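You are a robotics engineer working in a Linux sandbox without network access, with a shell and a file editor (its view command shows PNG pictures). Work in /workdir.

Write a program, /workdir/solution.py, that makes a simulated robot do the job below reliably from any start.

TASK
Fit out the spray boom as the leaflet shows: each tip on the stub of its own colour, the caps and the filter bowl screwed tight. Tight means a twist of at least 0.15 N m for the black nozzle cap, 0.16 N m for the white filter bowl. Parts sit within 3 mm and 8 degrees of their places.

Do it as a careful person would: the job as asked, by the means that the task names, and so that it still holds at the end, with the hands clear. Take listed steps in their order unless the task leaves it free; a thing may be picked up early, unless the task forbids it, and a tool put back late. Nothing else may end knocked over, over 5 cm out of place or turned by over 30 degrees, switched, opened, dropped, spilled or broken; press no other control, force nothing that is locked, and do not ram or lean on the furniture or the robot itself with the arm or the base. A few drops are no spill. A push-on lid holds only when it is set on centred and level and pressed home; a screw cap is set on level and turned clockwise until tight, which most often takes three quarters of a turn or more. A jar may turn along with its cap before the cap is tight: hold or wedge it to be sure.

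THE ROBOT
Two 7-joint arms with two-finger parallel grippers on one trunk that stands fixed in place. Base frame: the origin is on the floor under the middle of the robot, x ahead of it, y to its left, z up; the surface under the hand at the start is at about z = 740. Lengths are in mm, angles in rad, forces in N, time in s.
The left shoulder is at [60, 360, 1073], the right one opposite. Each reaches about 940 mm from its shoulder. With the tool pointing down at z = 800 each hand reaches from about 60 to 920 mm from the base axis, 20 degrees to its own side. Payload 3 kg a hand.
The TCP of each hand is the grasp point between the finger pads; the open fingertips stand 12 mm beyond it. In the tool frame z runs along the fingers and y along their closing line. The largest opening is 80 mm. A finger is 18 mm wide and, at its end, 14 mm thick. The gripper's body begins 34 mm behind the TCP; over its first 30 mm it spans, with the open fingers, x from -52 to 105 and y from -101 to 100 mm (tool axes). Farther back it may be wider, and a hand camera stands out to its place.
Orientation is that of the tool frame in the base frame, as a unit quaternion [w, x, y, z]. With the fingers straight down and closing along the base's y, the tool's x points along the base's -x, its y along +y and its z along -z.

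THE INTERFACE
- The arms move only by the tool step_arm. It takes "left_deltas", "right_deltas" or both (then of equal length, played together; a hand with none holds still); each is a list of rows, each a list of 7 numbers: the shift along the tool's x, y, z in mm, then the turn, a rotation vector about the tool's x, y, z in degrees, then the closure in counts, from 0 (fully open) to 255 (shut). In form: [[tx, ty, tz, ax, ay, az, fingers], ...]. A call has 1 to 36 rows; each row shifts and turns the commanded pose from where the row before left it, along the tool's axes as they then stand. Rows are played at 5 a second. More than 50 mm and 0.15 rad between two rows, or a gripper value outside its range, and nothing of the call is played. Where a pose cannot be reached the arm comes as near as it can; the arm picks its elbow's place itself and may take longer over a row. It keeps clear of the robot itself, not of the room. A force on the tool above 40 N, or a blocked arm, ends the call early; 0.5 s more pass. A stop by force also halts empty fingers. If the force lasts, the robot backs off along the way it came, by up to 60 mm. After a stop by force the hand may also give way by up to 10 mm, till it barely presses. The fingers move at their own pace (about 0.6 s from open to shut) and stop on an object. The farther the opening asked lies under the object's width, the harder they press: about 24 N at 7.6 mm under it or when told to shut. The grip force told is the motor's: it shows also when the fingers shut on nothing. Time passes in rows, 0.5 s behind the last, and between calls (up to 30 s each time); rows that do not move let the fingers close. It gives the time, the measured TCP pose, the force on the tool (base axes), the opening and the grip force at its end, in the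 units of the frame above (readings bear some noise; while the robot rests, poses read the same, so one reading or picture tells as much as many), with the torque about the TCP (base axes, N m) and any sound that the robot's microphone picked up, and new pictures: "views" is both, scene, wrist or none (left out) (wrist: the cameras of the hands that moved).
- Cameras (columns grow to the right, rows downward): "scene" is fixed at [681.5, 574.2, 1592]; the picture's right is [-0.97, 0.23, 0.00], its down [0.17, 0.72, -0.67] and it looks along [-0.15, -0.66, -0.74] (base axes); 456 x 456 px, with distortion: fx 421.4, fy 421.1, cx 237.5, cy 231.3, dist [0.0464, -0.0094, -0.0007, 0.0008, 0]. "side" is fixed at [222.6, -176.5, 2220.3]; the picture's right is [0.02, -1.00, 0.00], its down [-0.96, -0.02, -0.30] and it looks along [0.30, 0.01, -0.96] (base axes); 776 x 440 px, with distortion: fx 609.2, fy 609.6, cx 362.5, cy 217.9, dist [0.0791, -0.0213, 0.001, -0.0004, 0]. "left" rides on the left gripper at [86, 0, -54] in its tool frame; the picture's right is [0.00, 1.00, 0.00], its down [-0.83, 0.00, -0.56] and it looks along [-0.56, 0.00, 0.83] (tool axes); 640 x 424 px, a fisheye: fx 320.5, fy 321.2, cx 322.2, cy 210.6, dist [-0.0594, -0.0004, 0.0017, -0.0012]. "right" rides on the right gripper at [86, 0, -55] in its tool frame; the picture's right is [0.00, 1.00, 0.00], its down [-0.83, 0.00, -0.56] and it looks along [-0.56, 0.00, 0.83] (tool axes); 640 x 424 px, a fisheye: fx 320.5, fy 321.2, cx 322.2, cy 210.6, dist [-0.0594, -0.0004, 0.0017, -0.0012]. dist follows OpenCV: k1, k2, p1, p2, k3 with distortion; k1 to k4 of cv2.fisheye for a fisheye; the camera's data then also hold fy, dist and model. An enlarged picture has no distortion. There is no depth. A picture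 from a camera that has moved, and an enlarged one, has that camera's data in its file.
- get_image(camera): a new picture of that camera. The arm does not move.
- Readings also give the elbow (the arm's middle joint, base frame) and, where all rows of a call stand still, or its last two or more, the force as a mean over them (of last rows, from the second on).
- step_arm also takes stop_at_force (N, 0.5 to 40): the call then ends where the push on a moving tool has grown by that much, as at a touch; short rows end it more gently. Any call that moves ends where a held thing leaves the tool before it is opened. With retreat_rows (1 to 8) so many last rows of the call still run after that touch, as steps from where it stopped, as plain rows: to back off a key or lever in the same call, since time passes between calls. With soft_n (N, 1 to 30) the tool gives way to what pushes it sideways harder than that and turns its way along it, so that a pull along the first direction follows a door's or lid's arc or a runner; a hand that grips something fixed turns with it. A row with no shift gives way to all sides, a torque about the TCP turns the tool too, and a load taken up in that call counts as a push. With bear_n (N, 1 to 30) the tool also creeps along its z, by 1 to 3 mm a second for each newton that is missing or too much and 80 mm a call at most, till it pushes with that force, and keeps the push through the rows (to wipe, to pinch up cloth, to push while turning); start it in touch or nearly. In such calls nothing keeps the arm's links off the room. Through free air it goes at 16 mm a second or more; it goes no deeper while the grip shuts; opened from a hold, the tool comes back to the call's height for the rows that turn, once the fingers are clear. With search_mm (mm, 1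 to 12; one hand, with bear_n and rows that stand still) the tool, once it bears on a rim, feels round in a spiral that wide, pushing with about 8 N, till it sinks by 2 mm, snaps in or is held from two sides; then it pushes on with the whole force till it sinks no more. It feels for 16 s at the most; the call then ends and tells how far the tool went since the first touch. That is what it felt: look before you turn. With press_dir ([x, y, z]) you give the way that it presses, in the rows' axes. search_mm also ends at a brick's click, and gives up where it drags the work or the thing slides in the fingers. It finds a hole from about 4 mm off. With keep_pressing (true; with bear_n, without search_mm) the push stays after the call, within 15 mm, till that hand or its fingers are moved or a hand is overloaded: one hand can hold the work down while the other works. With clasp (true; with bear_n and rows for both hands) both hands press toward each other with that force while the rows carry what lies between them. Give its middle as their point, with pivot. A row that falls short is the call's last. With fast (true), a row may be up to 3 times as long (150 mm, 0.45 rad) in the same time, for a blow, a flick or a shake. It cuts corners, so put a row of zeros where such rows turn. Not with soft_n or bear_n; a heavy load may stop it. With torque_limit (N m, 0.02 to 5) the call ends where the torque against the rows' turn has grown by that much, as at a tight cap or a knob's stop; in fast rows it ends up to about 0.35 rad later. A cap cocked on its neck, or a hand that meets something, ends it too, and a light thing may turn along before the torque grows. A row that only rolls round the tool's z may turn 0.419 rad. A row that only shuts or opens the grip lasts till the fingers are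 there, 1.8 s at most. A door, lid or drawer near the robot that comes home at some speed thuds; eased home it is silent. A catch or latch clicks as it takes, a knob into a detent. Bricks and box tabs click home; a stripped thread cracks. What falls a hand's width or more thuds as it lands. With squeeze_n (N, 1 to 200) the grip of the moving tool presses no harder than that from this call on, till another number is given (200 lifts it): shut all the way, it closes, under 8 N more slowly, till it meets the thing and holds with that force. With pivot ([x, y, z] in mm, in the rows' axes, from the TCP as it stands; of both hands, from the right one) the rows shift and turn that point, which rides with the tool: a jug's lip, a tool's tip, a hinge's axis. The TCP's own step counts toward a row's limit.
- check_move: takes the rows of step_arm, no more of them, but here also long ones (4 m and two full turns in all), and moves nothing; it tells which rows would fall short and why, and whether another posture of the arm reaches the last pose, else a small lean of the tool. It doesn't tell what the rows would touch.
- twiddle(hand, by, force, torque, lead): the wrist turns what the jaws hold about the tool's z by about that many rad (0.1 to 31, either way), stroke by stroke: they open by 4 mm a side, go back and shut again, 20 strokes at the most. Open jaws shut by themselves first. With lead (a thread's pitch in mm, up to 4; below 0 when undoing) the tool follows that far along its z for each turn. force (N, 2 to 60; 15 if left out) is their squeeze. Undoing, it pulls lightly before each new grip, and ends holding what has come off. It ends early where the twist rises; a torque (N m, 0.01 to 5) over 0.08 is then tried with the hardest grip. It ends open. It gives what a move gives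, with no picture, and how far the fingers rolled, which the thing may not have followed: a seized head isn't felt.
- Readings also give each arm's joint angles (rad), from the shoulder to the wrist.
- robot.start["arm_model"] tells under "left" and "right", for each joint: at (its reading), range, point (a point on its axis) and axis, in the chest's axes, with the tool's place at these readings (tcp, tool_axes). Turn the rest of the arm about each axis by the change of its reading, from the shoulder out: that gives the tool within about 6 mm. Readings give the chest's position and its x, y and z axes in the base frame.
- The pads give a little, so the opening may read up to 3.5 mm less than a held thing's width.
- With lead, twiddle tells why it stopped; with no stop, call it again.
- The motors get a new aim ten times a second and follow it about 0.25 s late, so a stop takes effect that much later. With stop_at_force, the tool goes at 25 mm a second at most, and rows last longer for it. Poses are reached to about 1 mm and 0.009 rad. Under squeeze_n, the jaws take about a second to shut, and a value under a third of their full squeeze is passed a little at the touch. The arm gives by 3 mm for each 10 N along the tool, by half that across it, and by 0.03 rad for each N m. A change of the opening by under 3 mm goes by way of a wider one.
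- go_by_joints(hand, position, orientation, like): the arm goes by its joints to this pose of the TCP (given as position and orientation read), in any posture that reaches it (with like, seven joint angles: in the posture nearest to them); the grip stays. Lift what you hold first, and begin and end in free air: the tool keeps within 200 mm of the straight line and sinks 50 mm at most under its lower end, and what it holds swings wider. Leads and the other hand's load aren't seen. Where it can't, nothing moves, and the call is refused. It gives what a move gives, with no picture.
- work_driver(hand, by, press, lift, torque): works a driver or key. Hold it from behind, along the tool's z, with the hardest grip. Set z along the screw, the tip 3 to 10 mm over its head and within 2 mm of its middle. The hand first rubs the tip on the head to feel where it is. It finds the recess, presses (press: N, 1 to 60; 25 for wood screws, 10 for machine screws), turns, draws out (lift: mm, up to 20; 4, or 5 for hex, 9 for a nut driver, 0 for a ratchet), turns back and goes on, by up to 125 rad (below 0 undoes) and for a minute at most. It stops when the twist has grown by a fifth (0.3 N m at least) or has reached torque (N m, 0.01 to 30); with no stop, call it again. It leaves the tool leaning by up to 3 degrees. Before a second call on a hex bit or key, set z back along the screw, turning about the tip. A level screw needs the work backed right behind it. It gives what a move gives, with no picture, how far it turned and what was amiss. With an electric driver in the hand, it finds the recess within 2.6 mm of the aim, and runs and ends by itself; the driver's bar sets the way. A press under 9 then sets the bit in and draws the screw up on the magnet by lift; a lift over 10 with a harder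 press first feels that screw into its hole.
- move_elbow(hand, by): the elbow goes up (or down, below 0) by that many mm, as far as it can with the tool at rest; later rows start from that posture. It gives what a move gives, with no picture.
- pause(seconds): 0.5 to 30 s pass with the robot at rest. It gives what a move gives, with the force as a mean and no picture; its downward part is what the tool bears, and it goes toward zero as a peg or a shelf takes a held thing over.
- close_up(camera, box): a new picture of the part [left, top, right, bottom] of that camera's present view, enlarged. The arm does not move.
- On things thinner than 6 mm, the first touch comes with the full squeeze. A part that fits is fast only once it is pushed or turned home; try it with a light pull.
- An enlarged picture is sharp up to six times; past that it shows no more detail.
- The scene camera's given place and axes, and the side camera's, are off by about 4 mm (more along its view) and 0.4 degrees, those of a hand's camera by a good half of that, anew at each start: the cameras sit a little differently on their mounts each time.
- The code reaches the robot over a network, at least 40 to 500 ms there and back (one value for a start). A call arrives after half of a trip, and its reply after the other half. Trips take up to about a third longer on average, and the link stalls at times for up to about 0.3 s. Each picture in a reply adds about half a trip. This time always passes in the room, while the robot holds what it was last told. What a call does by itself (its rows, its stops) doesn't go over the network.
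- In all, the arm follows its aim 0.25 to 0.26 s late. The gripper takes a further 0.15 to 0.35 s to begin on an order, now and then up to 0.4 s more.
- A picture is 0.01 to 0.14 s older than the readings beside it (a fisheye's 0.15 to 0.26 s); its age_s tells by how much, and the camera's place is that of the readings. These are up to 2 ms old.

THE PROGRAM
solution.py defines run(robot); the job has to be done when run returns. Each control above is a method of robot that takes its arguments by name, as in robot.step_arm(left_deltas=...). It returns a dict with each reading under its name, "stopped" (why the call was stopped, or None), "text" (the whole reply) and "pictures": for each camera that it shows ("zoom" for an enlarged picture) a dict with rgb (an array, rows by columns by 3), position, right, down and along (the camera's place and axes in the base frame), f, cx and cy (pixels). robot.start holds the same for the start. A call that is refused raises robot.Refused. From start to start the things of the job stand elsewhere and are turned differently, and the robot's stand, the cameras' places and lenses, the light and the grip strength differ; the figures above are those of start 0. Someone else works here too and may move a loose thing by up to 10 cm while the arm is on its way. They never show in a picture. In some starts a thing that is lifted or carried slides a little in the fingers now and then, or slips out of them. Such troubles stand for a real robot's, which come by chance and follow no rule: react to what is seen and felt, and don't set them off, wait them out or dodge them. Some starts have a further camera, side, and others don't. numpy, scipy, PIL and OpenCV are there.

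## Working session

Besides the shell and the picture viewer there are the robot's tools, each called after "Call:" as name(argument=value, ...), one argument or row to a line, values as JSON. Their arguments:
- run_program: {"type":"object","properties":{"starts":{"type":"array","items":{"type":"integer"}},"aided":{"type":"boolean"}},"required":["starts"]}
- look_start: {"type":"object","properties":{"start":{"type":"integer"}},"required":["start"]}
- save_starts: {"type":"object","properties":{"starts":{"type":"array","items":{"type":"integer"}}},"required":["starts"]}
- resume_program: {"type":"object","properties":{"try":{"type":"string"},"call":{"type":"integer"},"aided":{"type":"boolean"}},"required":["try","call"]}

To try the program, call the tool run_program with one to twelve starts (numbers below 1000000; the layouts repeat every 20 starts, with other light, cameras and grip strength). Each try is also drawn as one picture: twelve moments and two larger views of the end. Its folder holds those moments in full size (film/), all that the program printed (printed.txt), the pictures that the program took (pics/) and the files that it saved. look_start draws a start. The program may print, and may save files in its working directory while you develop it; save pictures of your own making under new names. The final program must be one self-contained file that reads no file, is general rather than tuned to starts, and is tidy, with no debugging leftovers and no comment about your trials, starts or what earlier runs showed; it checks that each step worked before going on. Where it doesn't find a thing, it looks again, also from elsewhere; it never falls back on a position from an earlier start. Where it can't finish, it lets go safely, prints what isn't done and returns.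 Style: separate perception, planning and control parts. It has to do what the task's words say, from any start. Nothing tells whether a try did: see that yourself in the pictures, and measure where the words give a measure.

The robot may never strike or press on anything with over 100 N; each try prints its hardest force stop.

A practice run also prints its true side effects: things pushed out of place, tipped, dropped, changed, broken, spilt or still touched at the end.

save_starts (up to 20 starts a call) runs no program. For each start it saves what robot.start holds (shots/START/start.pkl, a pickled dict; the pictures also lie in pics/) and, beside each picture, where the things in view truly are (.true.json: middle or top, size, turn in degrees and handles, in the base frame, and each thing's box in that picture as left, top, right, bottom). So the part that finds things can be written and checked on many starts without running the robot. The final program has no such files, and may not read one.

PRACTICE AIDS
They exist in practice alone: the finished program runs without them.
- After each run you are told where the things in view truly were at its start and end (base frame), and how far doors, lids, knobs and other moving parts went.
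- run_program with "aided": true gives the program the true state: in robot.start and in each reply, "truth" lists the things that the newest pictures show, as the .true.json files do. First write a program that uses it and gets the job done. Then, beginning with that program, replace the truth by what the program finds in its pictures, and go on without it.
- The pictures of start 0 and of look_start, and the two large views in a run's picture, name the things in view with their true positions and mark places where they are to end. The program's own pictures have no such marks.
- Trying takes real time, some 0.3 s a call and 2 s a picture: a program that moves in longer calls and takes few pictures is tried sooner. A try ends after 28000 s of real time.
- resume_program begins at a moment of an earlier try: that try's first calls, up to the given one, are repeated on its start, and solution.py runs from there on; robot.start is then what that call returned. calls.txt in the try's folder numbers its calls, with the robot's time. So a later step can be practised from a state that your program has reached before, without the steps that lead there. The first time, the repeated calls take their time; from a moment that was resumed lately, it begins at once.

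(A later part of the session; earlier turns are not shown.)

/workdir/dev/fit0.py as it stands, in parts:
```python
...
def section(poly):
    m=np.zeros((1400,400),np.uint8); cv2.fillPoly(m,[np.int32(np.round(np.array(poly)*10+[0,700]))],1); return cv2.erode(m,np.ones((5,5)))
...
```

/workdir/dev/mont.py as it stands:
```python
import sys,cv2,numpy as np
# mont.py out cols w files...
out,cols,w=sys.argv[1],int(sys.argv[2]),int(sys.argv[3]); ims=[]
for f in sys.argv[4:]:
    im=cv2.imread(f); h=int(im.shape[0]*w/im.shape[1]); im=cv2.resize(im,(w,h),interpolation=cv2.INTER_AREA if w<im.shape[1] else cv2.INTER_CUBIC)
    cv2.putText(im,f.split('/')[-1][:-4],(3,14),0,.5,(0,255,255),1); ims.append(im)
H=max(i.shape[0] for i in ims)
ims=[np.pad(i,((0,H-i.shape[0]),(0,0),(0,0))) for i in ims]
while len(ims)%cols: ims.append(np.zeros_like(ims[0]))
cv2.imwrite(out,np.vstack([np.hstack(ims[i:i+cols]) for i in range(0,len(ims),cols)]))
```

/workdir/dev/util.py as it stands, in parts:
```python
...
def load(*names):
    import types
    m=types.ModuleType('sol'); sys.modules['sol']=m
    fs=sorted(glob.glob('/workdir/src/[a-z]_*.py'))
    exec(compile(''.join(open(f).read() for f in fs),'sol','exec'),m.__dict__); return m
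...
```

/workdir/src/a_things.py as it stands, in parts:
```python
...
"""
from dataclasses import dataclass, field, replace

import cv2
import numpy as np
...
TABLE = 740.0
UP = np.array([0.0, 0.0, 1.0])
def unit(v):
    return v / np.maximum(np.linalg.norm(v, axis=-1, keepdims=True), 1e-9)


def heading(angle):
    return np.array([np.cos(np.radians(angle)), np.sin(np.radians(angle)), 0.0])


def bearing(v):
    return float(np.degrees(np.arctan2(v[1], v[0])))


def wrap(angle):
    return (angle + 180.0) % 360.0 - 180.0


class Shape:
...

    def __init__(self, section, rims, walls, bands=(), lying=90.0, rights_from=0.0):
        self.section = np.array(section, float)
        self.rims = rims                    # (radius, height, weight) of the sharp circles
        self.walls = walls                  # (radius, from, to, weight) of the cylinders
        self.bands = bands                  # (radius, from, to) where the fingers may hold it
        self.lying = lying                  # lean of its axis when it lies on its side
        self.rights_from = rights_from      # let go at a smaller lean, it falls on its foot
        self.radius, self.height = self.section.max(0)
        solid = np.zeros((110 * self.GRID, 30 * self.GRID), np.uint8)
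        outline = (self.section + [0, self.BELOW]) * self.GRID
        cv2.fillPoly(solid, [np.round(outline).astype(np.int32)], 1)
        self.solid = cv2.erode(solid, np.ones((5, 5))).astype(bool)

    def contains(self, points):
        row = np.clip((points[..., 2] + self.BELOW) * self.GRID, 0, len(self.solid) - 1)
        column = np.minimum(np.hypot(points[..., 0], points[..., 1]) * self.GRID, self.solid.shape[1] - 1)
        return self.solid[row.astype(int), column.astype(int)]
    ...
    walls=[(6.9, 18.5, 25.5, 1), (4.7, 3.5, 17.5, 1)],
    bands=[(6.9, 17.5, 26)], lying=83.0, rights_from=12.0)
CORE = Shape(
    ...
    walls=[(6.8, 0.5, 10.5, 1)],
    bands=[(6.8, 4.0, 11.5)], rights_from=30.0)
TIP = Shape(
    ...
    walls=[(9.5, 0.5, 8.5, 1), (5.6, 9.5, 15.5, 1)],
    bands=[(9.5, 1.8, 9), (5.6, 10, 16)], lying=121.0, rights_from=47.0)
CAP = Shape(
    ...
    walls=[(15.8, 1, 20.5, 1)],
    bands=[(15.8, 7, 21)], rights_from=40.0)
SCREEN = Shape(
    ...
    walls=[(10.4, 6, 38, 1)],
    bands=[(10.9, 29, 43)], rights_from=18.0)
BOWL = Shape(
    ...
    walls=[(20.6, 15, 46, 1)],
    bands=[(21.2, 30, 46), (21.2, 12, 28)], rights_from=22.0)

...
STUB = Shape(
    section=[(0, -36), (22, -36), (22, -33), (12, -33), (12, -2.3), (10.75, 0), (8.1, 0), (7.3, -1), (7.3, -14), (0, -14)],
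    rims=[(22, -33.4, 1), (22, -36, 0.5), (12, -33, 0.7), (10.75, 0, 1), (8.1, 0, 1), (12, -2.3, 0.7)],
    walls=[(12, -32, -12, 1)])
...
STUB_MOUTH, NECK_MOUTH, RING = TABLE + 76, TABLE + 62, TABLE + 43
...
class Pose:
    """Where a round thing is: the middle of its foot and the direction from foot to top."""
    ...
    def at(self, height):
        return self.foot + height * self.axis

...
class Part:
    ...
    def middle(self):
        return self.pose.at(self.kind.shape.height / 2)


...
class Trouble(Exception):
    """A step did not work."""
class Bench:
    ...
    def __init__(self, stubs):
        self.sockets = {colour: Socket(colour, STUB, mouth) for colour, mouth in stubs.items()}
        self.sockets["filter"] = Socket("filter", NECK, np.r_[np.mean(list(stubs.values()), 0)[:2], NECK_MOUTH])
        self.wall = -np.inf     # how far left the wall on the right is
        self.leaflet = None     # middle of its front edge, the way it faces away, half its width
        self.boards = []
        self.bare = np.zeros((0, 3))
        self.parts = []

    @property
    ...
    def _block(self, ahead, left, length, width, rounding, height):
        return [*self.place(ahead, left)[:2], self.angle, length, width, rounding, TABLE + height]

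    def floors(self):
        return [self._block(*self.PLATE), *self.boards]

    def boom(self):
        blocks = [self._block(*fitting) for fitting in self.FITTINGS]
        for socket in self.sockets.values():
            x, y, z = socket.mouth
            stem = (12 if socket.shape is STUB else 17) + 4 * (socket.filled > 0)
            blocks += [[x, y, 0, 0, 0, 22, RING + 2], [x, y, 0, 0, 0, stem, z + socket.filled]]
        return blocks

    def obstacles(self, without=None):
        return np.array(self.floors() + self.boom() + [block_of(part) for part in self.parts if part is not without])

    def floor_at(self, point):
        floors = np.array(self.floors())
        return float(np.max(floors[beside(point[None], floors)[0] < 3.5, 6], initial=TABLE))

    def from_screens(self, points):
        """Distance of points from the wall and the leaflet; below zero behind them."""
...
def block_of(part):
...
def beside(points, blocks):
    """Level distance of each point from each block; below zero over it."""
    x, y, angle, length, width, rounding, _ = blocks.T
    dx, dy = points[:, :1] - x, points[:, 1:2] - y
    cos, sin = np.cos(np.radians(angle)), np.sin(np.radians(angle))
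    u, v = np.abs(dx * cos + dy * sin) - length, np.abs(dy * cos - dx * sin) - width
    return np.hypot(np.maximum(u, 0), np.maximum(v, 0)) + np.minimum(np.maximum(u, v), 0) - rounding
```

```bash
cd /workdir; sed -n '/^def put/,/^def run/p' runs/014_start0/solution.py; cut -c1-200 runs/014_start0/printed.txt | head -50; python3 - <<'E'
import pickle,numpy as np
np.set_printoptions(precision=3,suppress=True,linewidth=200)
D=pickle.load(open('runs/014_start0/D.pkl','rb'))
print([d[0] for d in D]); print({a:(b.shape if a=='rgb' else b) for a,b in D[0][3].items()})
E
```

```text
def put(a,tag,xy,top,hold,dia,T,zfoot_start,down,height,tilt=0,dx=0,sq=15):
    z=top-hold+12.4; xy=np.array(xy)+[dx,0]; T=np.array(T)+[dx,0]
    a.grip(dia+14); a.move([*xy,900],tilt=tilt); a.move([*xy,z+40]); a.zoom(tag+'_pre',[*xy,top-5],80)
    a.fine([*xy,z],step=15); e=a.pose()[0][0]-xy[0]; T=T+[e,0]; a.grip(0,squeeze_n=sq)
    a.move([*xy,900]); a.move([*T,900]); 
    zt=zfoot_start+height-hold+12.4
    a.fine([*T,zt]); a.zoom(tag+'_over',[*T,zfoot_start+5],90)
    a.move([*T,zt-down],step=3,stop_at_force=4,tag='insert'); a.zoom(tag+'_in',[*T,816],90)
    return zt
def run(robot):
   1.5            r [400.2, -420.7, 1019.3] [0.002, 0.0, 1.0, 0.0] F [1.3, -0.4, 0.5] [0.02, 0.03, 0.01] op 80.0 0.0 
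   2.9 grip       l [534.1, 117.7, 1034.6] [0.0, 0.0, 1.0, 0.0] F [0.22, -0.25, 0.18] [0.01, -0.01, 0.01] op 28.1 0.0 
   4.3            l [552.9, 103.4, 901.5] [0.0, 0.0, 1.0, 0.0] F [-0.9, -0.2, 0.8] [0.02, -0.01, 0.01] op 28.1 0.1 
   5.5            l [553.2, 103.8, 809.7] [0.0, 0.0, 1.0, 0.0] F [-0.9, -0.5, 0.5] [-0.01, -0.03, -0.02] op 28.1 0.1 
   7.0            l [553.2, 104.6, 769.5] [0.0, 0.0, 1.0, 0.0] F [0.5, 0.0, 0.3] [0.0, 0.0, 0.0] op 28.1 0.1 
   8.5 grip       l [553.2, 104.8, 769.1] [0.0, 0.0, 1.0, 0.0] F [-0.14, 0.33, 0.0] [0.0, -0.04, -0.03] op 13.1 15.5 
   9.7            l [553.6, 105.5, 900.5] [0.0, -0.001, 1.0, 0.0] F [0.0, -0.3, -0.4] [0.05, 0.0, 0.02] op 13.1 15.5 
  11.2            l [649.6, -30.2, 900.5] [0.001, 0.0, 1.0, 0.0] F [0.1, 1.1, 0.1] [-0.03, -0.03, 0.03] op 13.1 15.3 
  12.2            l [649.4, -30.1, 848.6] [0.001, 0.0, 1.0, 0.0] F [-0.7, 0.4, -0.2] [0.01, 0.0, -0.02] op 13.1 14.8 
  13.1   fine     l [649.6, -31.5, 848.3] [0.0, 0.0, 1.0, 0.0] F [-0.1, 0.6, 0.1] [-0.01, -0.01, -0.01] op 13.1 15.5 
  15.4 insert     l [649.1, -31.8, 828.2] [0.0, 0.0, 1.0, 0.0] F [-0.3, -0.4, -0.3] [-0.01, 0.01, 0.0] op 13.1 15.3 
  16.8 grip       l [649.1, -31.7, 828.1] [0.0, 0.0, 1.0, 0.0] F [-0.18, -0.14, 0.32] [0.01, 0.0, -0.02] op 24.4 0.1 
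  18.0            l [650.2, -31.6, 869.7] [0.0, 0.0, 1.0, 0.0] F [0.3, 0.4, -0.2] [0.01, 0.01, 0.0] op 24.4 0.1 
  19.1            l [649.1, -31.3, 900.0] [0.0, 0.0, 1.0, 0.0] F [0.3, -0.2, 0.4] [-0.04, 0.01, -0.01] op 24.4 0.0 
  20.4 grip       l [649.3, -31.5, 900.4] [0.0, 0.0, 1.0, 0.0] F [-0.06, -0.17, 0.0] [0.04, 0.02, 0.0] op 28.4 0.0 
  22.2            l [681.6, 218.9, 899.5] [0.0, 0.001, 1.0, -0.002] F [0.0, 1.0, -0.4] [0.02, 0.02, 0.03] op 28.4 0.0 
  23.3            l [683.5, 219.0, 816.5] [0.0, 0.0, 1.0, 0.0] F [-0.2, 1.0, 0.5] [-0.01, -0.01, 0.01] op 28.4 0.0 
  24.7            l [682.7, 217.7, 777.6] [0.0, 0.0, 1.0, 0.0] F [0.1, 0.9, 0.0] [0.02, 0.02, -0.05] op 28.4 0.1 
  25.5   fine     l [682.7, 217.8, 777.1] [0.0, 0.0, 1.0, 0.0] F [0.5, -0.5, -0.1] [0.02, 0.01, 0.05] op 28.4 0.0 
  27.7 grip       l [682.5, 217.8, 776.9] [0.0, 0.0, 1.0, 0.0] F [0.08, -0.12, 0.18] [-0.01, 0.03, 0.0] op 13.2 14.1 
  29.1            l [681.8, 218.4, 899.8] [0.0, 0.0, 1.0, 0.0] F [0.7, -0.6, -0.3] [0.0, 0.01, -0.05] op 13.2 13.9 
  30.9            l [650.0, -31.9, 900.4] [0.001, -0.001, 1.0, 0.001] F [0.1, 0.2, -0.2] [-0.06, 0.0, -0.03] op 13.2 14.1 
  32.0            l [649.2, -32.2, 839.8] [0.001, 0.0, 1.0, -0.001] F [0.3, -0.2, 0.0] [-0.01, 0.02, 0.03] op 13.2 14.9 
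  32.8   fine     l [649.3, -32.0, 837.9] [0.0, 0.0, 1.0, 0.0] F [-0.1, -0.4, -0.4] [-0.01, 0.02, 0.0] op 13.2 14.4 
  33.6   fine     l [649.6, -30.9, 839.0] [0.0, 0.0, 1.0, 0.0] F [-0.4, -0.8, -0.3] [0.02, 0.01, -0.01] op 13.2 14.4 
  34.5   fine     l [649.4, -31.0, 838.7] [0.0, 0.0, 1.0, 0.0] F [-0.1, -0.1, -0.3] [0.0, 0.01, 0.01] op 13.2 14.2 
  36.2 insert     l [649.8, -31.5, 828.2] [0.0, 0.0, 1.0, 0.0] F [-0.1, -0.1, 0.7] [0.02, -0.02, -0.02] op 13.2 14.0 
  37.6 grip       l [649.4, -31.5, 827.1] [0.0, 0.0, 1.0, 0.0] F [-0.03, -0.31, 0.65] [0.02, 0.01, 0.01] op 24.2 0.0 
  38.9            l [650.3, -31.3, 869.5] [0.0, 0.0, 1.0, 0.0] F [0.3, 0.0, 0.3] [0.02, -0.01, 0.01] op 24.2 0.0 
  39.9            l [650.3, -31.3, 899.1] [0.0, 0.0, 1.0, 0.0] F [-0.4, 0.4, -0.3] [0.03, 0.0, 0.03] op 24.2 0.1 
  41.2 grip       l [650.4, -31.3, 899.4] [0.001, 0.0, 1.0, 0.0] F [0.16, -0.16, -0.04] [0.0, -0.03, -0.02] op 33.0 0.0 
  42.8            l [587.4, -36.2, 900.3] [0.216, -0.001, 0.976, -0.001] F [-0.4, 0.2, 0.4] [0.02, -0.01, -0.01] op 33.0 0.1 
  44.0            l [588.1, -36.0, 797.3] [0.216, -0.001, 0.976, 0.0] F [-0.3, -0.1, -0.5] [0.0, -0.02, 0.03] op 33.0 0.1 
  45.5            l [587.3, -36.3, 757.3] [0.216, -0.001, 0.976, 0.0] F [-0.5, 0.6, 0.3] [-0.01, -0.04, -0.02] op 33.0 0.0 
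  46.3   fine     l [587.3, -36.1, 757.2] [0.216, -0.001, 0.976, 0.0] F [0.3, 0.5, -0.3] [0.0, -0.04, 0.0] op 33.0 0.1 
  47.1   fine     l [587.3, -36.1, 757.3] [0.216, -0.001, 0.976, 0.0] F [-0.6, -0.1, 0.4] [-0.01, 0.02, -0.02] op 33.0 0.1 
  48.0   fine     l [587.3, -36.1, 757.2] [0.216, -0.001, 0.976, 0.0] F [-0.2, 0.4, -0.4] [0.02, -0.02, 0.01] op 33.0 0.1 
  49.6 grip       l [587.3, -36.1, 757.2] [0.216, -0.001, 0.976, 0.0] F [0.1, -0.1, 0.14] [0.01, 0.0, 0.0] op 18.8 13.5 
  51.0            l [586.3, -35.6, 899.9] [0.216, 0.0, 0.976, 0.0] F [0.5, 0.5, 0.3] [-0.01, 0.0, 0.01] op 18.8 13.4 
  52.0            l [650.0, -31.9, 899.4] [0.216, -0.001, 0.976, 0.0] F [0.9, 0.2, -0.3] [0.0, -0.03, 0.01] op 18.8 13.5 
  53.1            l [649.7, -31.5, 843.8] [0.217, -0.001, 0.976, 0.0] F [-0.5, -0.6, 0.3] [-0.01, -0.03, -0.02] op 18.8 13.6 
  55.2 insert     l [649.9, -31.4, 833.2] [0.215, 0.003, 0.977, -0.001] F [-0.4, 0.9, -0.2] [0.01, -0.03, 0.01] op 18.8 13.7 stopped in row 5 (left hand): the force on the tool changed by as much as w
  56.8 grip       l [649.9, -31.4, 833.2] [0.215, 0.003, 0.977, -0.001] F [0.04, 0.04, -0.2] [0.01, 0.0, 0.0] op 28.6 0.0 
  58.2            l [650.0, -32.0, 869.4] [0.0, 0.004, 1.0, 0.002] F [0.5, 0.2, 0.9] [0.02, 0.03, 0.02] op 28.6 0.0 
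  59.3            l [649.7, -31.6, 899.7] [0.001, 0.004, 1.0, 0.002] F [0.4, 1.3, 0.8] [0.02, 0.03, 0.0] op 28.6 0.0 
  60.5 grip       l [649.5, -31.9, 899.2] [0.001, 0.004, 1.0, 0.002] F [0.17, 0.01, 0.25] [0.02, 0.01, -0.03] op 36.5 0.1 
  61.7            l [587.5, 36.4, 899.5] [0.001, -0.001, 1.0, -0.003] F [0.4, 0.2, 0.0] [0.03, 0.01, -0.02] op 36.5 0.0 
  62.7            l [586.7, 36.9, 823.1] [-0.001, -0.001, 1.0, -0.002] F [-0.4, 0.6, 0.3] [0.05, 0.02, 0.01] op 36.5 0.1 
  64.2            l [588.4, 36.8, 783.0] [0.001, -0.001, 1.0, 0.003] F [-0.3, -0.8, 0.5] [0.01, 0.0, -0.03] op 36.5 0.1 
  65.0   fine     l [588.1, 36.9, 783.0] [0.001, -0.001, 1.0, 0.003] F [-0.9, 0.4, -0.3] [0.0, 0.01, 0.04] op 36.5 0.1 
['strainer_pre', 'strainer_over', 'strainer_in', 'strainer_done', 'core_pre', 'core_over', 'core_in', 'core_done', 'tip_pre', 'tip_over', 'tip_in', 'tip_done', 'screen_pre', 'screen_over', 'screen_in', 'screen_done', 'cap_pre', 'cap_over', 'cap_in']
{'position': array([467.6, 103.7, 864.3]), 'right': array([-0.002,  1.   ,  0.001]), 'down': array([0.827, 0.001, 0.562]), 'along': array([ 0.562,  0.002, -0.827]), 'f': 1187.8, 'cx': 316.6, 'cy': 190.6, 'age_s': 0.24, 'rgb': (640, 640, 3)}
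```

```bash
cd /workdir; python3 dev/mont.py dev/m.png 6 260 runs/014_start0/z*.png; ls runs/014_start0/z*.png | wc -l
```

```text
19
```

View /workdir/dev/m.png

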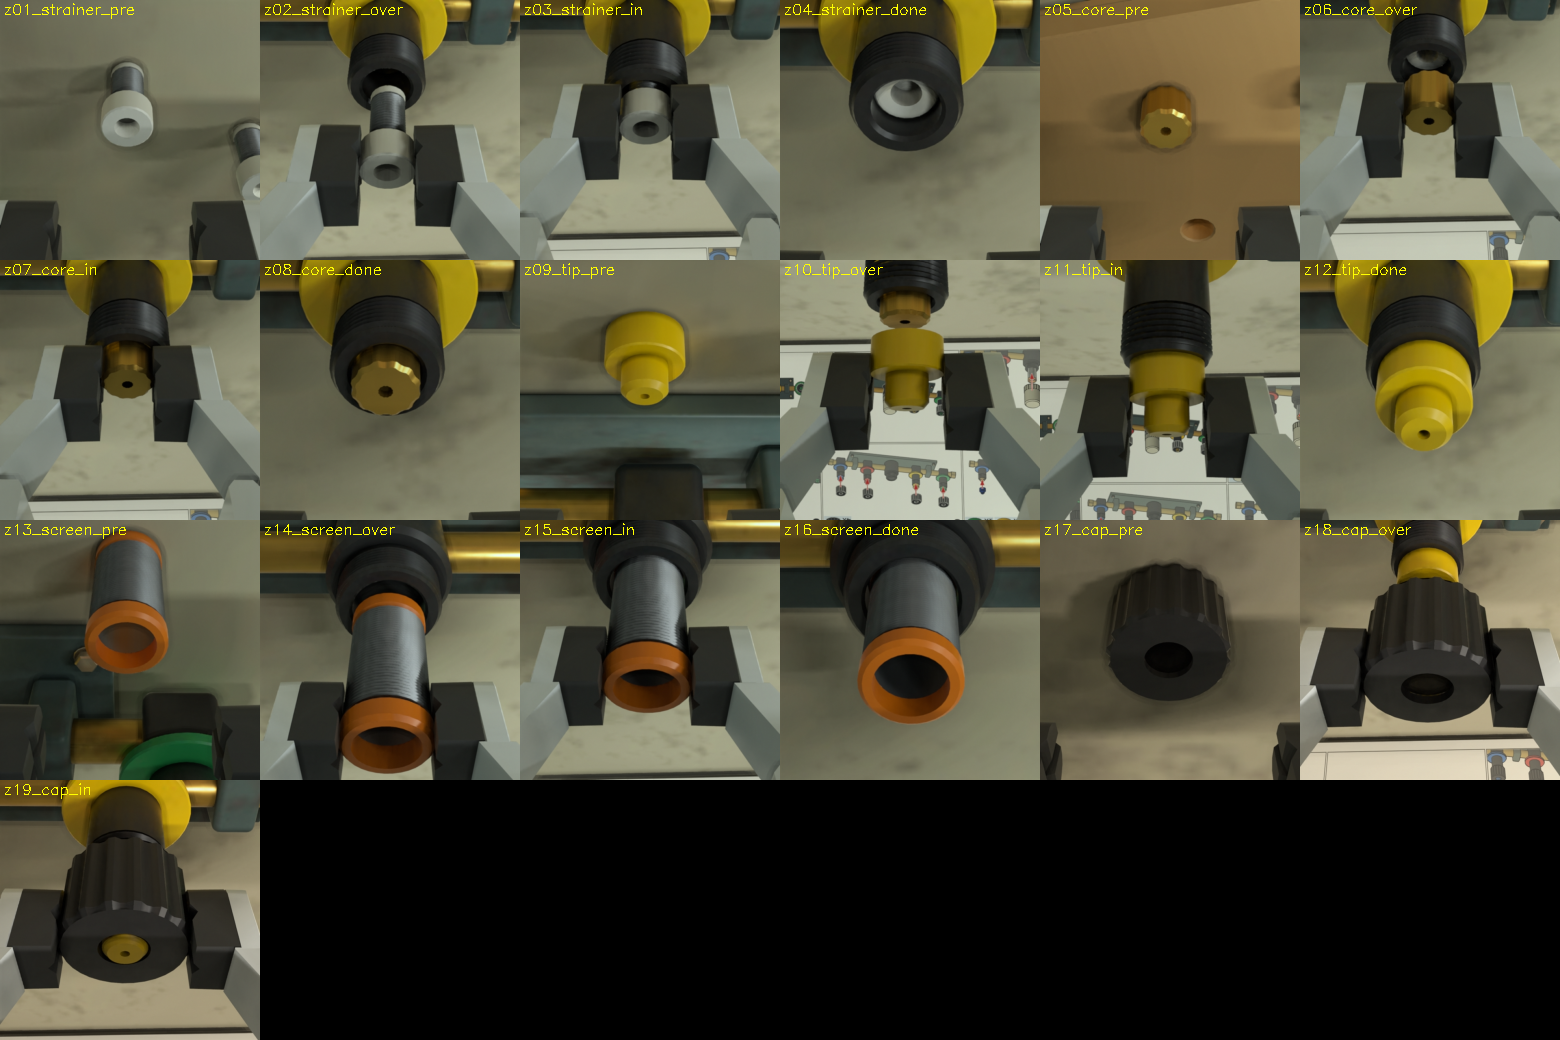

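```bash
cd /workdir/src; python3 - <<'E'
import re
s=open('a_things.py').read()
s=s.replace('''from dataclasses import dataclass, field, replace

import cv2''','''import heapq
from dataclasses import dataclass, field, replace
from functools import cached_property, lru_cache
from itertools import islice, product

import cv2''')
s=s.replace("def __init__(self, section, rims, walls, bands=(), lying=90.0, rights_from=0.0):","def __init__(self, section, rims, walls, holds=(), lying=90.0, rights_from=0.0):")
s=s.replace("        self.bands = bands                  # (radius, from, to) where the fingers may hold it\n","        self.holds = holds                  # heights down to which the fingers may hold it\n")
s=s.replace('''        self.solid = cv2.erode(solid, np.ones((5, 5))).astype(bool)
''','''        self.solid = cv2.erode(solid, np.ones((5, 5))).astype(bool)
        self.levels = np.arange(0.25, self.height, 0.5)
        rows = solid[((self.levels + self.BELOW) * self.GRID).astype(int)]
        self.girths = (rows * np.arange(rows.shape[1])).max(1) / self.GRID
''')
s=s.replace("bands=[(6.9, 17.5, 26)]","holds=[17.5]").replace("bands=[(6.8, 4.0, 11.5)]","holds=[4.0]").replace("bands=[(9.5, 1.8, 9), (5.6, 10, 16)]","holds=[2.0, 10.5]").replace("bands=[(15.8, 7, 21)]","holds=[7.5]").replace("bands=[(10.9, 29, 43)]","holds=[29.0]").replace("bands=[(21.2, 30, 46), (21.2, 12, 28)]","holds=[30.0]")
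s=s.replace('''        self.bare = np.zeros((0, 3))
        self.parts = []
''','''        self.rim = None         # the outline of the table
        self.bare = np.zeros((0, 3))
        self.parts = []
        self.failed = []        # poses of a hand in which a grasp did not work
''')
s=s.replace('''    def boom(self):
        blocks = [self._block(*fitting) for fitting in self.FITTINGS]
        for socket in self.sockets.values():
            x, y, z = socket.mouth
            stem = (12 if socket.shape is STUB else 17) + 4 * (socket.filled > 0)
            blocks += [[x, y, 0, 0, 0, 22, RING + 2], [x, y, 0, 0, 0, stem, z + socket.filled]]
        return blocks

    def obstacles(self, without=None):
        return np.array(self.floors() + self.boom() + [block_of(part) for part in self.parts if part is not without])
''','''    def boom(self, without=None):
        blocks = [self._block(*fitting) for fitting in self.FITTINGS]
        for socket in self.sockets.values():
            x, y, z = socket.mouth
            filled = 0 if socket is without else socket.filled
            stem = (12 if socket.shape is STUB else 17) + 4 * (filled > 0)
            blocks += [[x, y, 0, 0, 0, 22, RING + 2], [x, y, 0, 0, 0, stem, z + filled]]
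        return blocks

    def obstacles(self, without=None):
        """All blocks but those of one part, or of what stands on one socket."""
        parts = [block_of(part) for part in self.parts if part is not without]
        return np.array(self.floors() + self.boom(without) + parts)
''')
open('a_things.py','w').write(s)
E
cat > c_planning.py <<'E'


# ======================================================================================
# Planning
# ======================================================================================

SHOULDERS = {"left": np.array([60.0, 360.0, 1073.0]), "right": np.array([60.0, -360.0, 1073.0])}
WRIST_TURNS = {"left": (-182, 98), "right": (-98, 182)}
CAMERA, CAMERA_LEAN = np.array([86.0, 0.0, -54.5]), 34.0
FINGERTIP, PAD = 12.4, 9.0
OVER_PARTS, OVER_BOOM = TABLE + 62, TABLE + 120
TOUCHING, ROOMY = 2.0, 8.0
TILTS = (0, -10, -18, -24, -29, 10, 20, 30, 38, 44, 49)


@dataclass(frozen=True, eq=False)
class Aim:
    """A pose of a hand. At yaw and tilt 0 the fingers point down and the camera looks ahead;
    a tilt below 0 points the fingers ahead and lowers the camera."""
    position: np.ndarray
    yaw: float = 0.0
    tilt: float = 0.0

    @cached_property
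    def axes(self):
        ahead, tilt = heading(self.yaw), np.radians(self.tilt)
        return np.column_stack([np.sin(tilt) * UP - np.cos(tilt) * ahead, heading(self.yaw + 90),
                                -np.sin(tilt) * ahead - np.cos(tilt) * UP])

    def place(self, points):
        return self.position + points @ self.axes.T

    def raised(self, by):
        return replace(self, position=self.position + by * UP)


def aim_with(own, point, yaw, tilt):
    """The aim that brings a point of the hand's own to a point on the bench."""
    return Aim(point - Aim(np.zeros(3), yaw, tilt).place(own), yaw, tilt)


@dataclass(eq=False)
class Grip:
    """A part between the fingers; its pose is in the tool's frame."""
    kind: Kind
    pose: Pose
    width: float

    @property
    def pitch(self):
        """How far the part leans ahead when the hand is not tilted."""
        return bearing([-self.pose.axis[2], -self.pose.axis[0]])

    def hull(self):
        shape, across = self.kind.shape, np.cross(self.pose.axis, [0, 1, 0])
        return np.array([self.pose.at(height) + shape.radius * side for height in (0, shape.height)
                         for side in (across, -across, np.array([0, 1, 0]), np.array([0, -1, 0]))])


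@dataclass(eq=False)
class Plan:
    """How to take a part, and where to let go of it: in its socket or, for now, on the table."""
    hand: str
    grip: Grip
    pick: Aim
    opening: float
    place: Aim
    direct: bool


# ---- The hand's shape and reach

def lattice(*spans, spacing=10):
    ticks = [np.linspace(low, high, int(np.ceil((high - low) / spacing)) + 1) for low, high in spans]
    return np.array(list(product(*ticks)))


BODY = np.vstack([
    lattice((-24, 24), (-105, 105), (-32, -32)),
    *(lattice((x, x), (-105, 105), (z, z)) for x in (-33, 33) for z in (-48, -125)),
    lattice((-55, -30), (-19, 19), (-44, -44)), lattice((-55, -55), (-19, 19), (-85, -54)),
    lattice((73, 112), (-15, 15), (-48, -48)), lattice((112, 112), (-15, 15), (-87, -58)),
    lattice((35, 70), (-10, 10), (-70, -70)),
    [47 * heading(angle) + z * UP for angle in range(0, 360, 30) for z in (-100, -150)]])


@lru_cache(maxsize=None)
def hand_points(opening):
    """Points on the outside of the hand, in the tool's frame."""
    finger = np.vstack([lattice((-PAD, PAD), (opening / 2, opening / 2 + thickness), (z, z), spacing=7)
                        for z, thickness in ((FINGERTIP, 14), (3, 15), (-6, 18), (-15, 23), (-25, 27))])
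    return np.vstack([finger, finger * [1, -1, 1], BODY])


def wrist(hand, aim):
    """The two ends of the arm's wrist."""
    along = aim.axes[:, 2]
    flange = aim.position - 207 * along
    out = flange - SHOULDERS[hand]
    return np.array([flange, flange - 88 * unit(out - (out @ along) * along)])


def strain(hand, aim):
    """The cost of an aim near the end of the arm's reach; infinite beyond it."""
    flange, joint = wrist(hand, aim) - SHOULDERS[hand]
    stretch, turn = np.linalg.norm(joint), aim.yaw - bearing(flange)
    low, high = WRIST_TURNS[hand]
    if not (230 < stretch < 708 and low < turn < high):
        return np.inf
    return max(0, stretch - 675) / 15 + max(0, low + 25 - turn, turn - high + 25) / 25


def room(bench, blocks, hand, aim, points, margin=0.0):
    """How much room a hand has. Heights are known well, so they count five times."""
    points = np.vstack([aim.place(points), wrist(hand, aim)])
    radii = np.r_[np.zeros(len(points) - 2), 60, 60] + margin
    bottoms = points[:, 2] - radii
    least = min((bench.from_screens(points) - radii).min() - 6, 5 * (bottoms.min() - TABLE) - 2)
    low = bottoms < blocks[:, 6].max() + 3
    gaps = np.maximum(beside(points[low], blocks) - radii[low, None], 5 * (bottoms[low, None] - blocks[:, 6]) - 2)
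    return float(gaps.min(initial=least))


def crowding(gap):
    return np.inf if gap < TOUCHING else 0.8 * max(0.0, ROOMY - gap)


def lifted(aim, points, height):
    """The aim, raised if need be till all of the hand is over a height."""
    return aim.raised(max(0.0, height - aim.place(points)[:, 2].min()))


def hidden(blocks, eye, target, radius):
    """Whether a block stands between a camera and a thing."""
    line = target + np.arange(radius + 6, 150, 4)[:, None] * unit(eye - target)
    return bool(((beside(line, blocks) < 0.6 * radius) & (line[:, 2:] < blocks[:, 6])).any())


# ---- Choosing

def ranked(options, rest):
    """Yield (cost, result), cheapest first, from (cost, option)s.

    rest(option) gives the rest of the cost and the result; it is asked only when it can matter.
    """
    queue = [(cost, number, False, option) for number, (cost, option) in enumerate(options) if cost < np.inf]
    heapq.heapify(queue)
    while queue:
        cost, number, complete, option = heapq.heappop(queue)
        if complete:
            yield cost, option
            continue
        more, result = rest(option)
        if more < np.inf:
            heapq.heappush(queue, (cost + more, number, True, result))


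def best(choices):
    return next(choices, (np.inf, None))


def between(start, end, step, turn):
    """Even steps from one aim to another."""
    shift, yaw, tilt = end.position - start.position, end.yaw - start.yaw, end.tilt - start.tilt
    count = int(np.ceil(max(np.linalg.norm(shift) / step, np.hypot(yaw, tilt) / turn, 1)))
    return [Aim(start.position + share * shift, start.yaw + share * yaw, start.tilt + share * tilt)
            for share in np.arange(1, count + 1) / count]


def plan_route(bench, hand, start, end, points):
    """The corners of a way from one aim to another: up, across through free air, and down."""
    blocks = bench.obstacles()

    def at_hub(aim):
        position = np.array([480.0, 0.4 * SHOULDERS[hand][1], aim.position[2]])
        facing = bearing(position - SHOULDERS[hand])
        return Aim(position, facing + np.clip(aim.yaw - facing, *np.multiply(WRIST_TURNS[hand], 0.9)))

    def fault(corners):
        aims = [aim for leg in zip(corners, corners[1:]) for aim in between(*leg, 15, 8)]
        if any(strain(hand, aim) == np.inf or aim.place(points)[:, 2].min() < OVER_PARTS - 3 for aim in aims[:-1]):
            return np.inf, None
        gap = min(room(bench, blocks, hand, aim, points, margin=8) for aim in aims)
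        return (np.inf if gap < TOUCHING - 8 else max(0.0, ROOMY - gap)), corners

    options = []
    for cost, height in enumerate((OVER_PARTS, OVER_BOOM, OVER_BOOM + 40)):
        first, last = lifted(start, points, height), lifted(end, points, height)
        options += [(cost, [first, last]),
                    (cost + 1.5, [first, replace(last, position=first.position), last]),
                    (cost + 1.5, [first, replace(first, position=last.position), last]),
                    (cost + 2.5, [first, *(lifted(at_hub(aim), points, height) for aim in (first, last)), last])]
    _, corners = best(ranked(options, fault))
    if corners is None:
        raise Trouble(f"there is no free way for the {hand} hand")
    return [*corners, end]


def plan_looks(bench, hand, target, distance, down, yaw=0.0, tilt=0.0, thing=None, radius=12.0):
    """Aims, best first, that show a target at a distance and so far down from the picture's middle."""
    blocks, others = bench.obstacles(), bench.obstacles(thing)
    points, lean = hand_points(80), np.radians(CAMERA_LEAN + down)
    ray = np.array([-np.sin(lean), 0, np.cos(lean)])

    def rest(option):
        turn, tip, farther = option
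        aim = aim_with(CAMERA + farther * distance * ray, target, yaw + turn, tilt + tip)
        cost = strain(hand, aim)
        if cost == np.inf or aim.place(points)[:, 2].min() < OVER_PARTS:
            return np.inf, None
        cost += crowding(room(bench, blocks, hand, aim, points, margin=8))
        return cost + 8 * (thing is not None and hidden(others, aim.place(CAMERA), target, radius)), aim

    options = product(range(-240, 241, 20), range(-40, 31, 10), (1.0, 1.2, 1.5))
    return ranked([(abs(turn) / 50 + abs(tip) / 8 + 5 * (farther - 1), (turn, tip, farther))
                   for turn, tip, farther in options if -45 <= tilt + tip <= 45], rest)


def grips_on(part, floor):
    """The ways to hold a part, as (cost, grip, tilt, yaws)."""
    shape, pose = part.kind.shape, part.pose
    upright, lying = pose.lean < 10, 10 <= pose.lean <= 170
    for facing, tilt in product((bearing(pose.axis), bearing(pose.axis) + 180) if lying else (0.0,), TILTS):
        corner = PAD * (np.cos(np.radians(tilt)) + abs(np.sin(np.radians(tilt))))
        heights = np.add(shape.holds, corner) if upright else np.arange(-6, shape.height + 10, 2.0)
        for choice, height in enumerate(heights):
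            centre = pose.at(height)
            centre[2] = max(centre[2], floor + 2 + corner)
            aim = aim_with((FINGERTIP - PAD) * UP, centre, facing, tilt)
            held = Pose((pose.foot - aim.position) @ aim.axes, pose.axis @ aim.axes)
            x, _, z = held.at(shape.levels[:, None]).T
            covered = (np.abs(x) < PAD - 0.5) & (np.abs(z - FINGERTIP + PAD) < PAD - 0.5)
            radius = shape.girths[covered].max(initial=0) if upright else shape.radius
            contact = 0.5 * (covered & (shape.girths > radius - 0.7)).sum()
            if contact >= 3 and held.foot[2] - shape.depth(held.axis) > -30:
                cost = 0.6 * max(0, 6.5 - contact) + (abs(tilt) / 12 + 3 * choice if upright else abs(tilt) / 40)
                yaws = facing + (np.array([-360, 0, 360]) if lying else np.arange(-240, 241, 15))
                yield cost, Grip(part.kind, held, 2 * radius), tilt, yaws


def plan_pick(bench, blocks, hand, part, grip, tilt, yaws, present):
    """The best (cost, (aim, opening)) to get a grip."""
    def rest(option):
        yaw, opening = option
        aim = aim_with(grip.pose.foot, part.pose.foot, yaw, tilt)
        cost = strain(hand, aim) + 3 * sum(
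            np.linalg.norm(aim.position - old.position) < 20 and abs(wrap(yaw - old.yaw)) < 25 and abs(tilt - old.tilt) < 9
            for old in bench.failed)
        if cost < np.inf:
            cost += crowding(room(bench, blocks, hand, aim, hand_points(opening)))
        return cost, (aim, opening)

    natural = bearing(part.pose.foot - SHOULDERS[hand]) / 2
    return best(ranked([(abs(yaw - natural) / 120 + abs(yaw - present) / 240 + cost, (yaw, round(grip.width + slack)))
                        for yaw in yaws for cost, slack in ((0, 14), (1, 8), (3, 5))], rest))


def plan_insertion(bench, hand, grip, socket, present):
    """The best (cost, aim) with a held part upright and as deep in its socket as the fingers allow."""
    kind, blocks, points = grip.kind, bench.obstacles(socket), hand_points(round(grip.width + 7))
    lowest = Aim(np.zeros(3), 0, -grip.pitch).place(points - grip.pose.foot)
    on_mouth = np.hypot(lowest[:, 0], np.abs(lowest[:, 1]) - 3.5) < socket.shape.section[4, 0] + 1
    depth = max(kind.seat - 1, 1.8 - lowest[on_mouth, 2].min(initial=np.inf))
    if depth > kind.guided + 0.5:
        return np.inf, None

    def rest(yaw):
        aim = aim_with(grip.pose.foot, socket.mouth + depth * UP, yaw, -grip.pitch)
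        cost = strain(hand, aim)
        return cost + (crowding(room(bench, blocks, hand, aim, points) + 1) if cost < np.inf else 0), aim

    natural = bearing(socket.mouth - SHOULDERS[hand]) / 2
    yaws = [present, *range(-240, 241, 15)]
    return best(ranked([(abs(yaw - natural) / 120 + abs(yaw - present) / 240, yaw) for yaw in yaws], rest))


def setting_down(grip):
    """(cost, tilt, height of the foot) for letting go of a part so that it comes to stand, or nearer to it."""
    shape, points, options = grip.kind.shape, hand_points(round(grip.width + 8)), []
    for tilt in [-grip.pitch, *np.arange(-50.0, 50.1, 2)]:
        if abs(tilt) <= 50:
            aim, lean = Aim(np.zeros(3), 0, tilt), abs(wrap(grip.pitch + tilt))
            rests = shape.depth(aim.place(grip.pose.axis))
            fall = max(0.0, 2 - rests - aim.place(points - grip.pose.foot)[:, 2].min())
            cost = 5 * lean / shape.rights_from if lean < shape.rights_from else 12 + lean / 10
            options.append((cost + 10 * fall / shape.radius, tilt, rests + fall))
    return min(options)


def free_spots(bench, without):
    """Places on the bare table with room around them, which both hands reach, as (cost, point)."""
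    gaps = beside(bench.bare, bench.obstacles(without)).min(1)
    inside = np.array([cv2.pointPolygonTest(bench.rim, (x, y), True) for x, y, _ in bench.bare])
    stretch = np.max([np.linalg.norm((bench.bare - shoulder)[:, :2], axis=1) for shoulder in SHOULDERS.values()], 0)
    costs = np.maximum(0, 70 - gaps) / 10 + np.maximum(0, 130 - inside) / 25 + np.maximum(0, stretch - 600) / 50
    spots = []
    for k in np.argsort(costs):
        if len(spots) < 10 and gaps[k] > 25 and all(np.linalg.norm(bench.bare[k] - spot) > 35 for _, spot in spots):
            spots.append((costs[k] - costs.min(), bench.bare[k]))
    return spots


def plan_setting_down(bench, blocks, spots, hand, grip, present):
    """The best (cost, aim) for leaving a held part on the table."""
    _, tilt, height = setting_down(grip)
    points = hand_points(round(grip.width + 8))

    def rest(option):
        aim = aim_with(grip.pose.foot, option[0] + height * UP, option[1], tilt)
        cost = strain(hand, aim)
        return cost + (crowding(room(bench, blocks, hand, aim, points)) if cost < np.inf else 0), aim

    return best(ranked([(cost + abs(yaw - bearing(spot - SHOULDERS[hand])) / 90 + abs(yaw - present) / 240, (spot, yaw))
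                        for cost, spot in spots for yaw in range(-180, 181, 20)], rest))


def plan_moves(bench, part, socket, hands):
    """Plans, best first, that bring a part into a socket or, with no socket, upright to a free spot.

    hands gives for each hand that may be used its present yaw and the cost of using it.
    """
    blocks = bench.obstacles(part)
    spots = [] if socket else free_spots(bench, part)

    def rest(option):
        hand, grip, tilt, yaws = option
        taking, pick = plan_pick(bench, blocks, hand, part, grip, tilt, yaws, hands[hand][0])
        if pick is None:
            return np.inf, None
        if socket:
            leaving, place = plan_insertion(bench, hand, grip, socket, pick[0].yaw)
        else:
            leaving, place = plan_setting_down(bench, blocks, spots, hand, grip, pick[0].yaw)
        return taking + leaving, Plan(hand, grip, *pick, place, socket is not None)

    options = []
    for cost, grip, tilt, yaws in grips_on(part, bench.floor_at(part.middle)):
        cost += 0 if socket else setting_down(grip)[0]
        options += [(cost + extra, (hand, grip, tilt, yaws)) for hand, (_, extra) in hands.items()]
    return ranked(options, rest)


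def plan_transfers(bench, part, socket, hands):
    """Plans for a part, best first: those straight into its socket, then those by way of the table."""
    if part.pose.lean < 10:
        yield from plan_moves(bench, part, socket, hands)
    yield from ((cost + 15, plan) for cost, plan in plan_moves(bench, part, None, hands))


def plan_pairing(bench, tasks, hands):
    """Of the open (kind, socket)s of a step and the parts for them, the pair to do next."""
    parts = [part for part in bench.parts if any(part.kind is kind for kind, _ in tasks)]
    costs = np.full((len(parts), len(tasks)), 1000.0)
    for (row, part), (column, (kind, socket)) in product(enumerate(parts), enumerate(tasks)):
        if part.kind is kind:
            direct = best(plan_moves(bench, part, socket, hands))[0] if part.pose.lean < 10 else np.inf
            costs[row, column] = min(direct, 20) + np.linalg.norm(part.middle - socket.mouth) / 400
    row, column = min(zip(*linear_sum_assignment(costs)), key=lambda pair: costs[pair])
    return parts[row], tasks[column][1]


def plan_twisting(bench, kind, socket, rise, hands):
    """The (hand, aim) from which to screw down a part whose foot is so far over the mouth."""
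    position = socket.mouth + (rise + kind.shape.holds[0] + FINGERTIP) * UP
    options = []
    for hand, (_, extra) in hands.items():
        aim = Aim(position, bearing(position - SHOULDERS[hand]))
        options.append((extra + 3 * strain(hand, aim), hand, aim))
    cost, hand, aim = min(options, key=lambda option: option[0])
    if cost == np.inf:
        raise Trouble(f"no hand reaches over the {socket.name} socket")
    return hand, aim


def survey_targets(bench):
    """Points to look at so that all of the table within reach is seen, for each hand in turn."""
    right = bench.place(0, bench.wall)[1]
    columns = np.linspace(right + 130, max(right + 1100, 440), 6)
    for hand, side in (("left", columns[3:]), ("right", columns[2::-1])):
        for row, x in enumerate((470, 660, 830)):
            for y in side[::1 if row % 2 == 0 else -1]:
                yield hand, np.array([x, y, TABLE])
E
```

```text
(no output)
```

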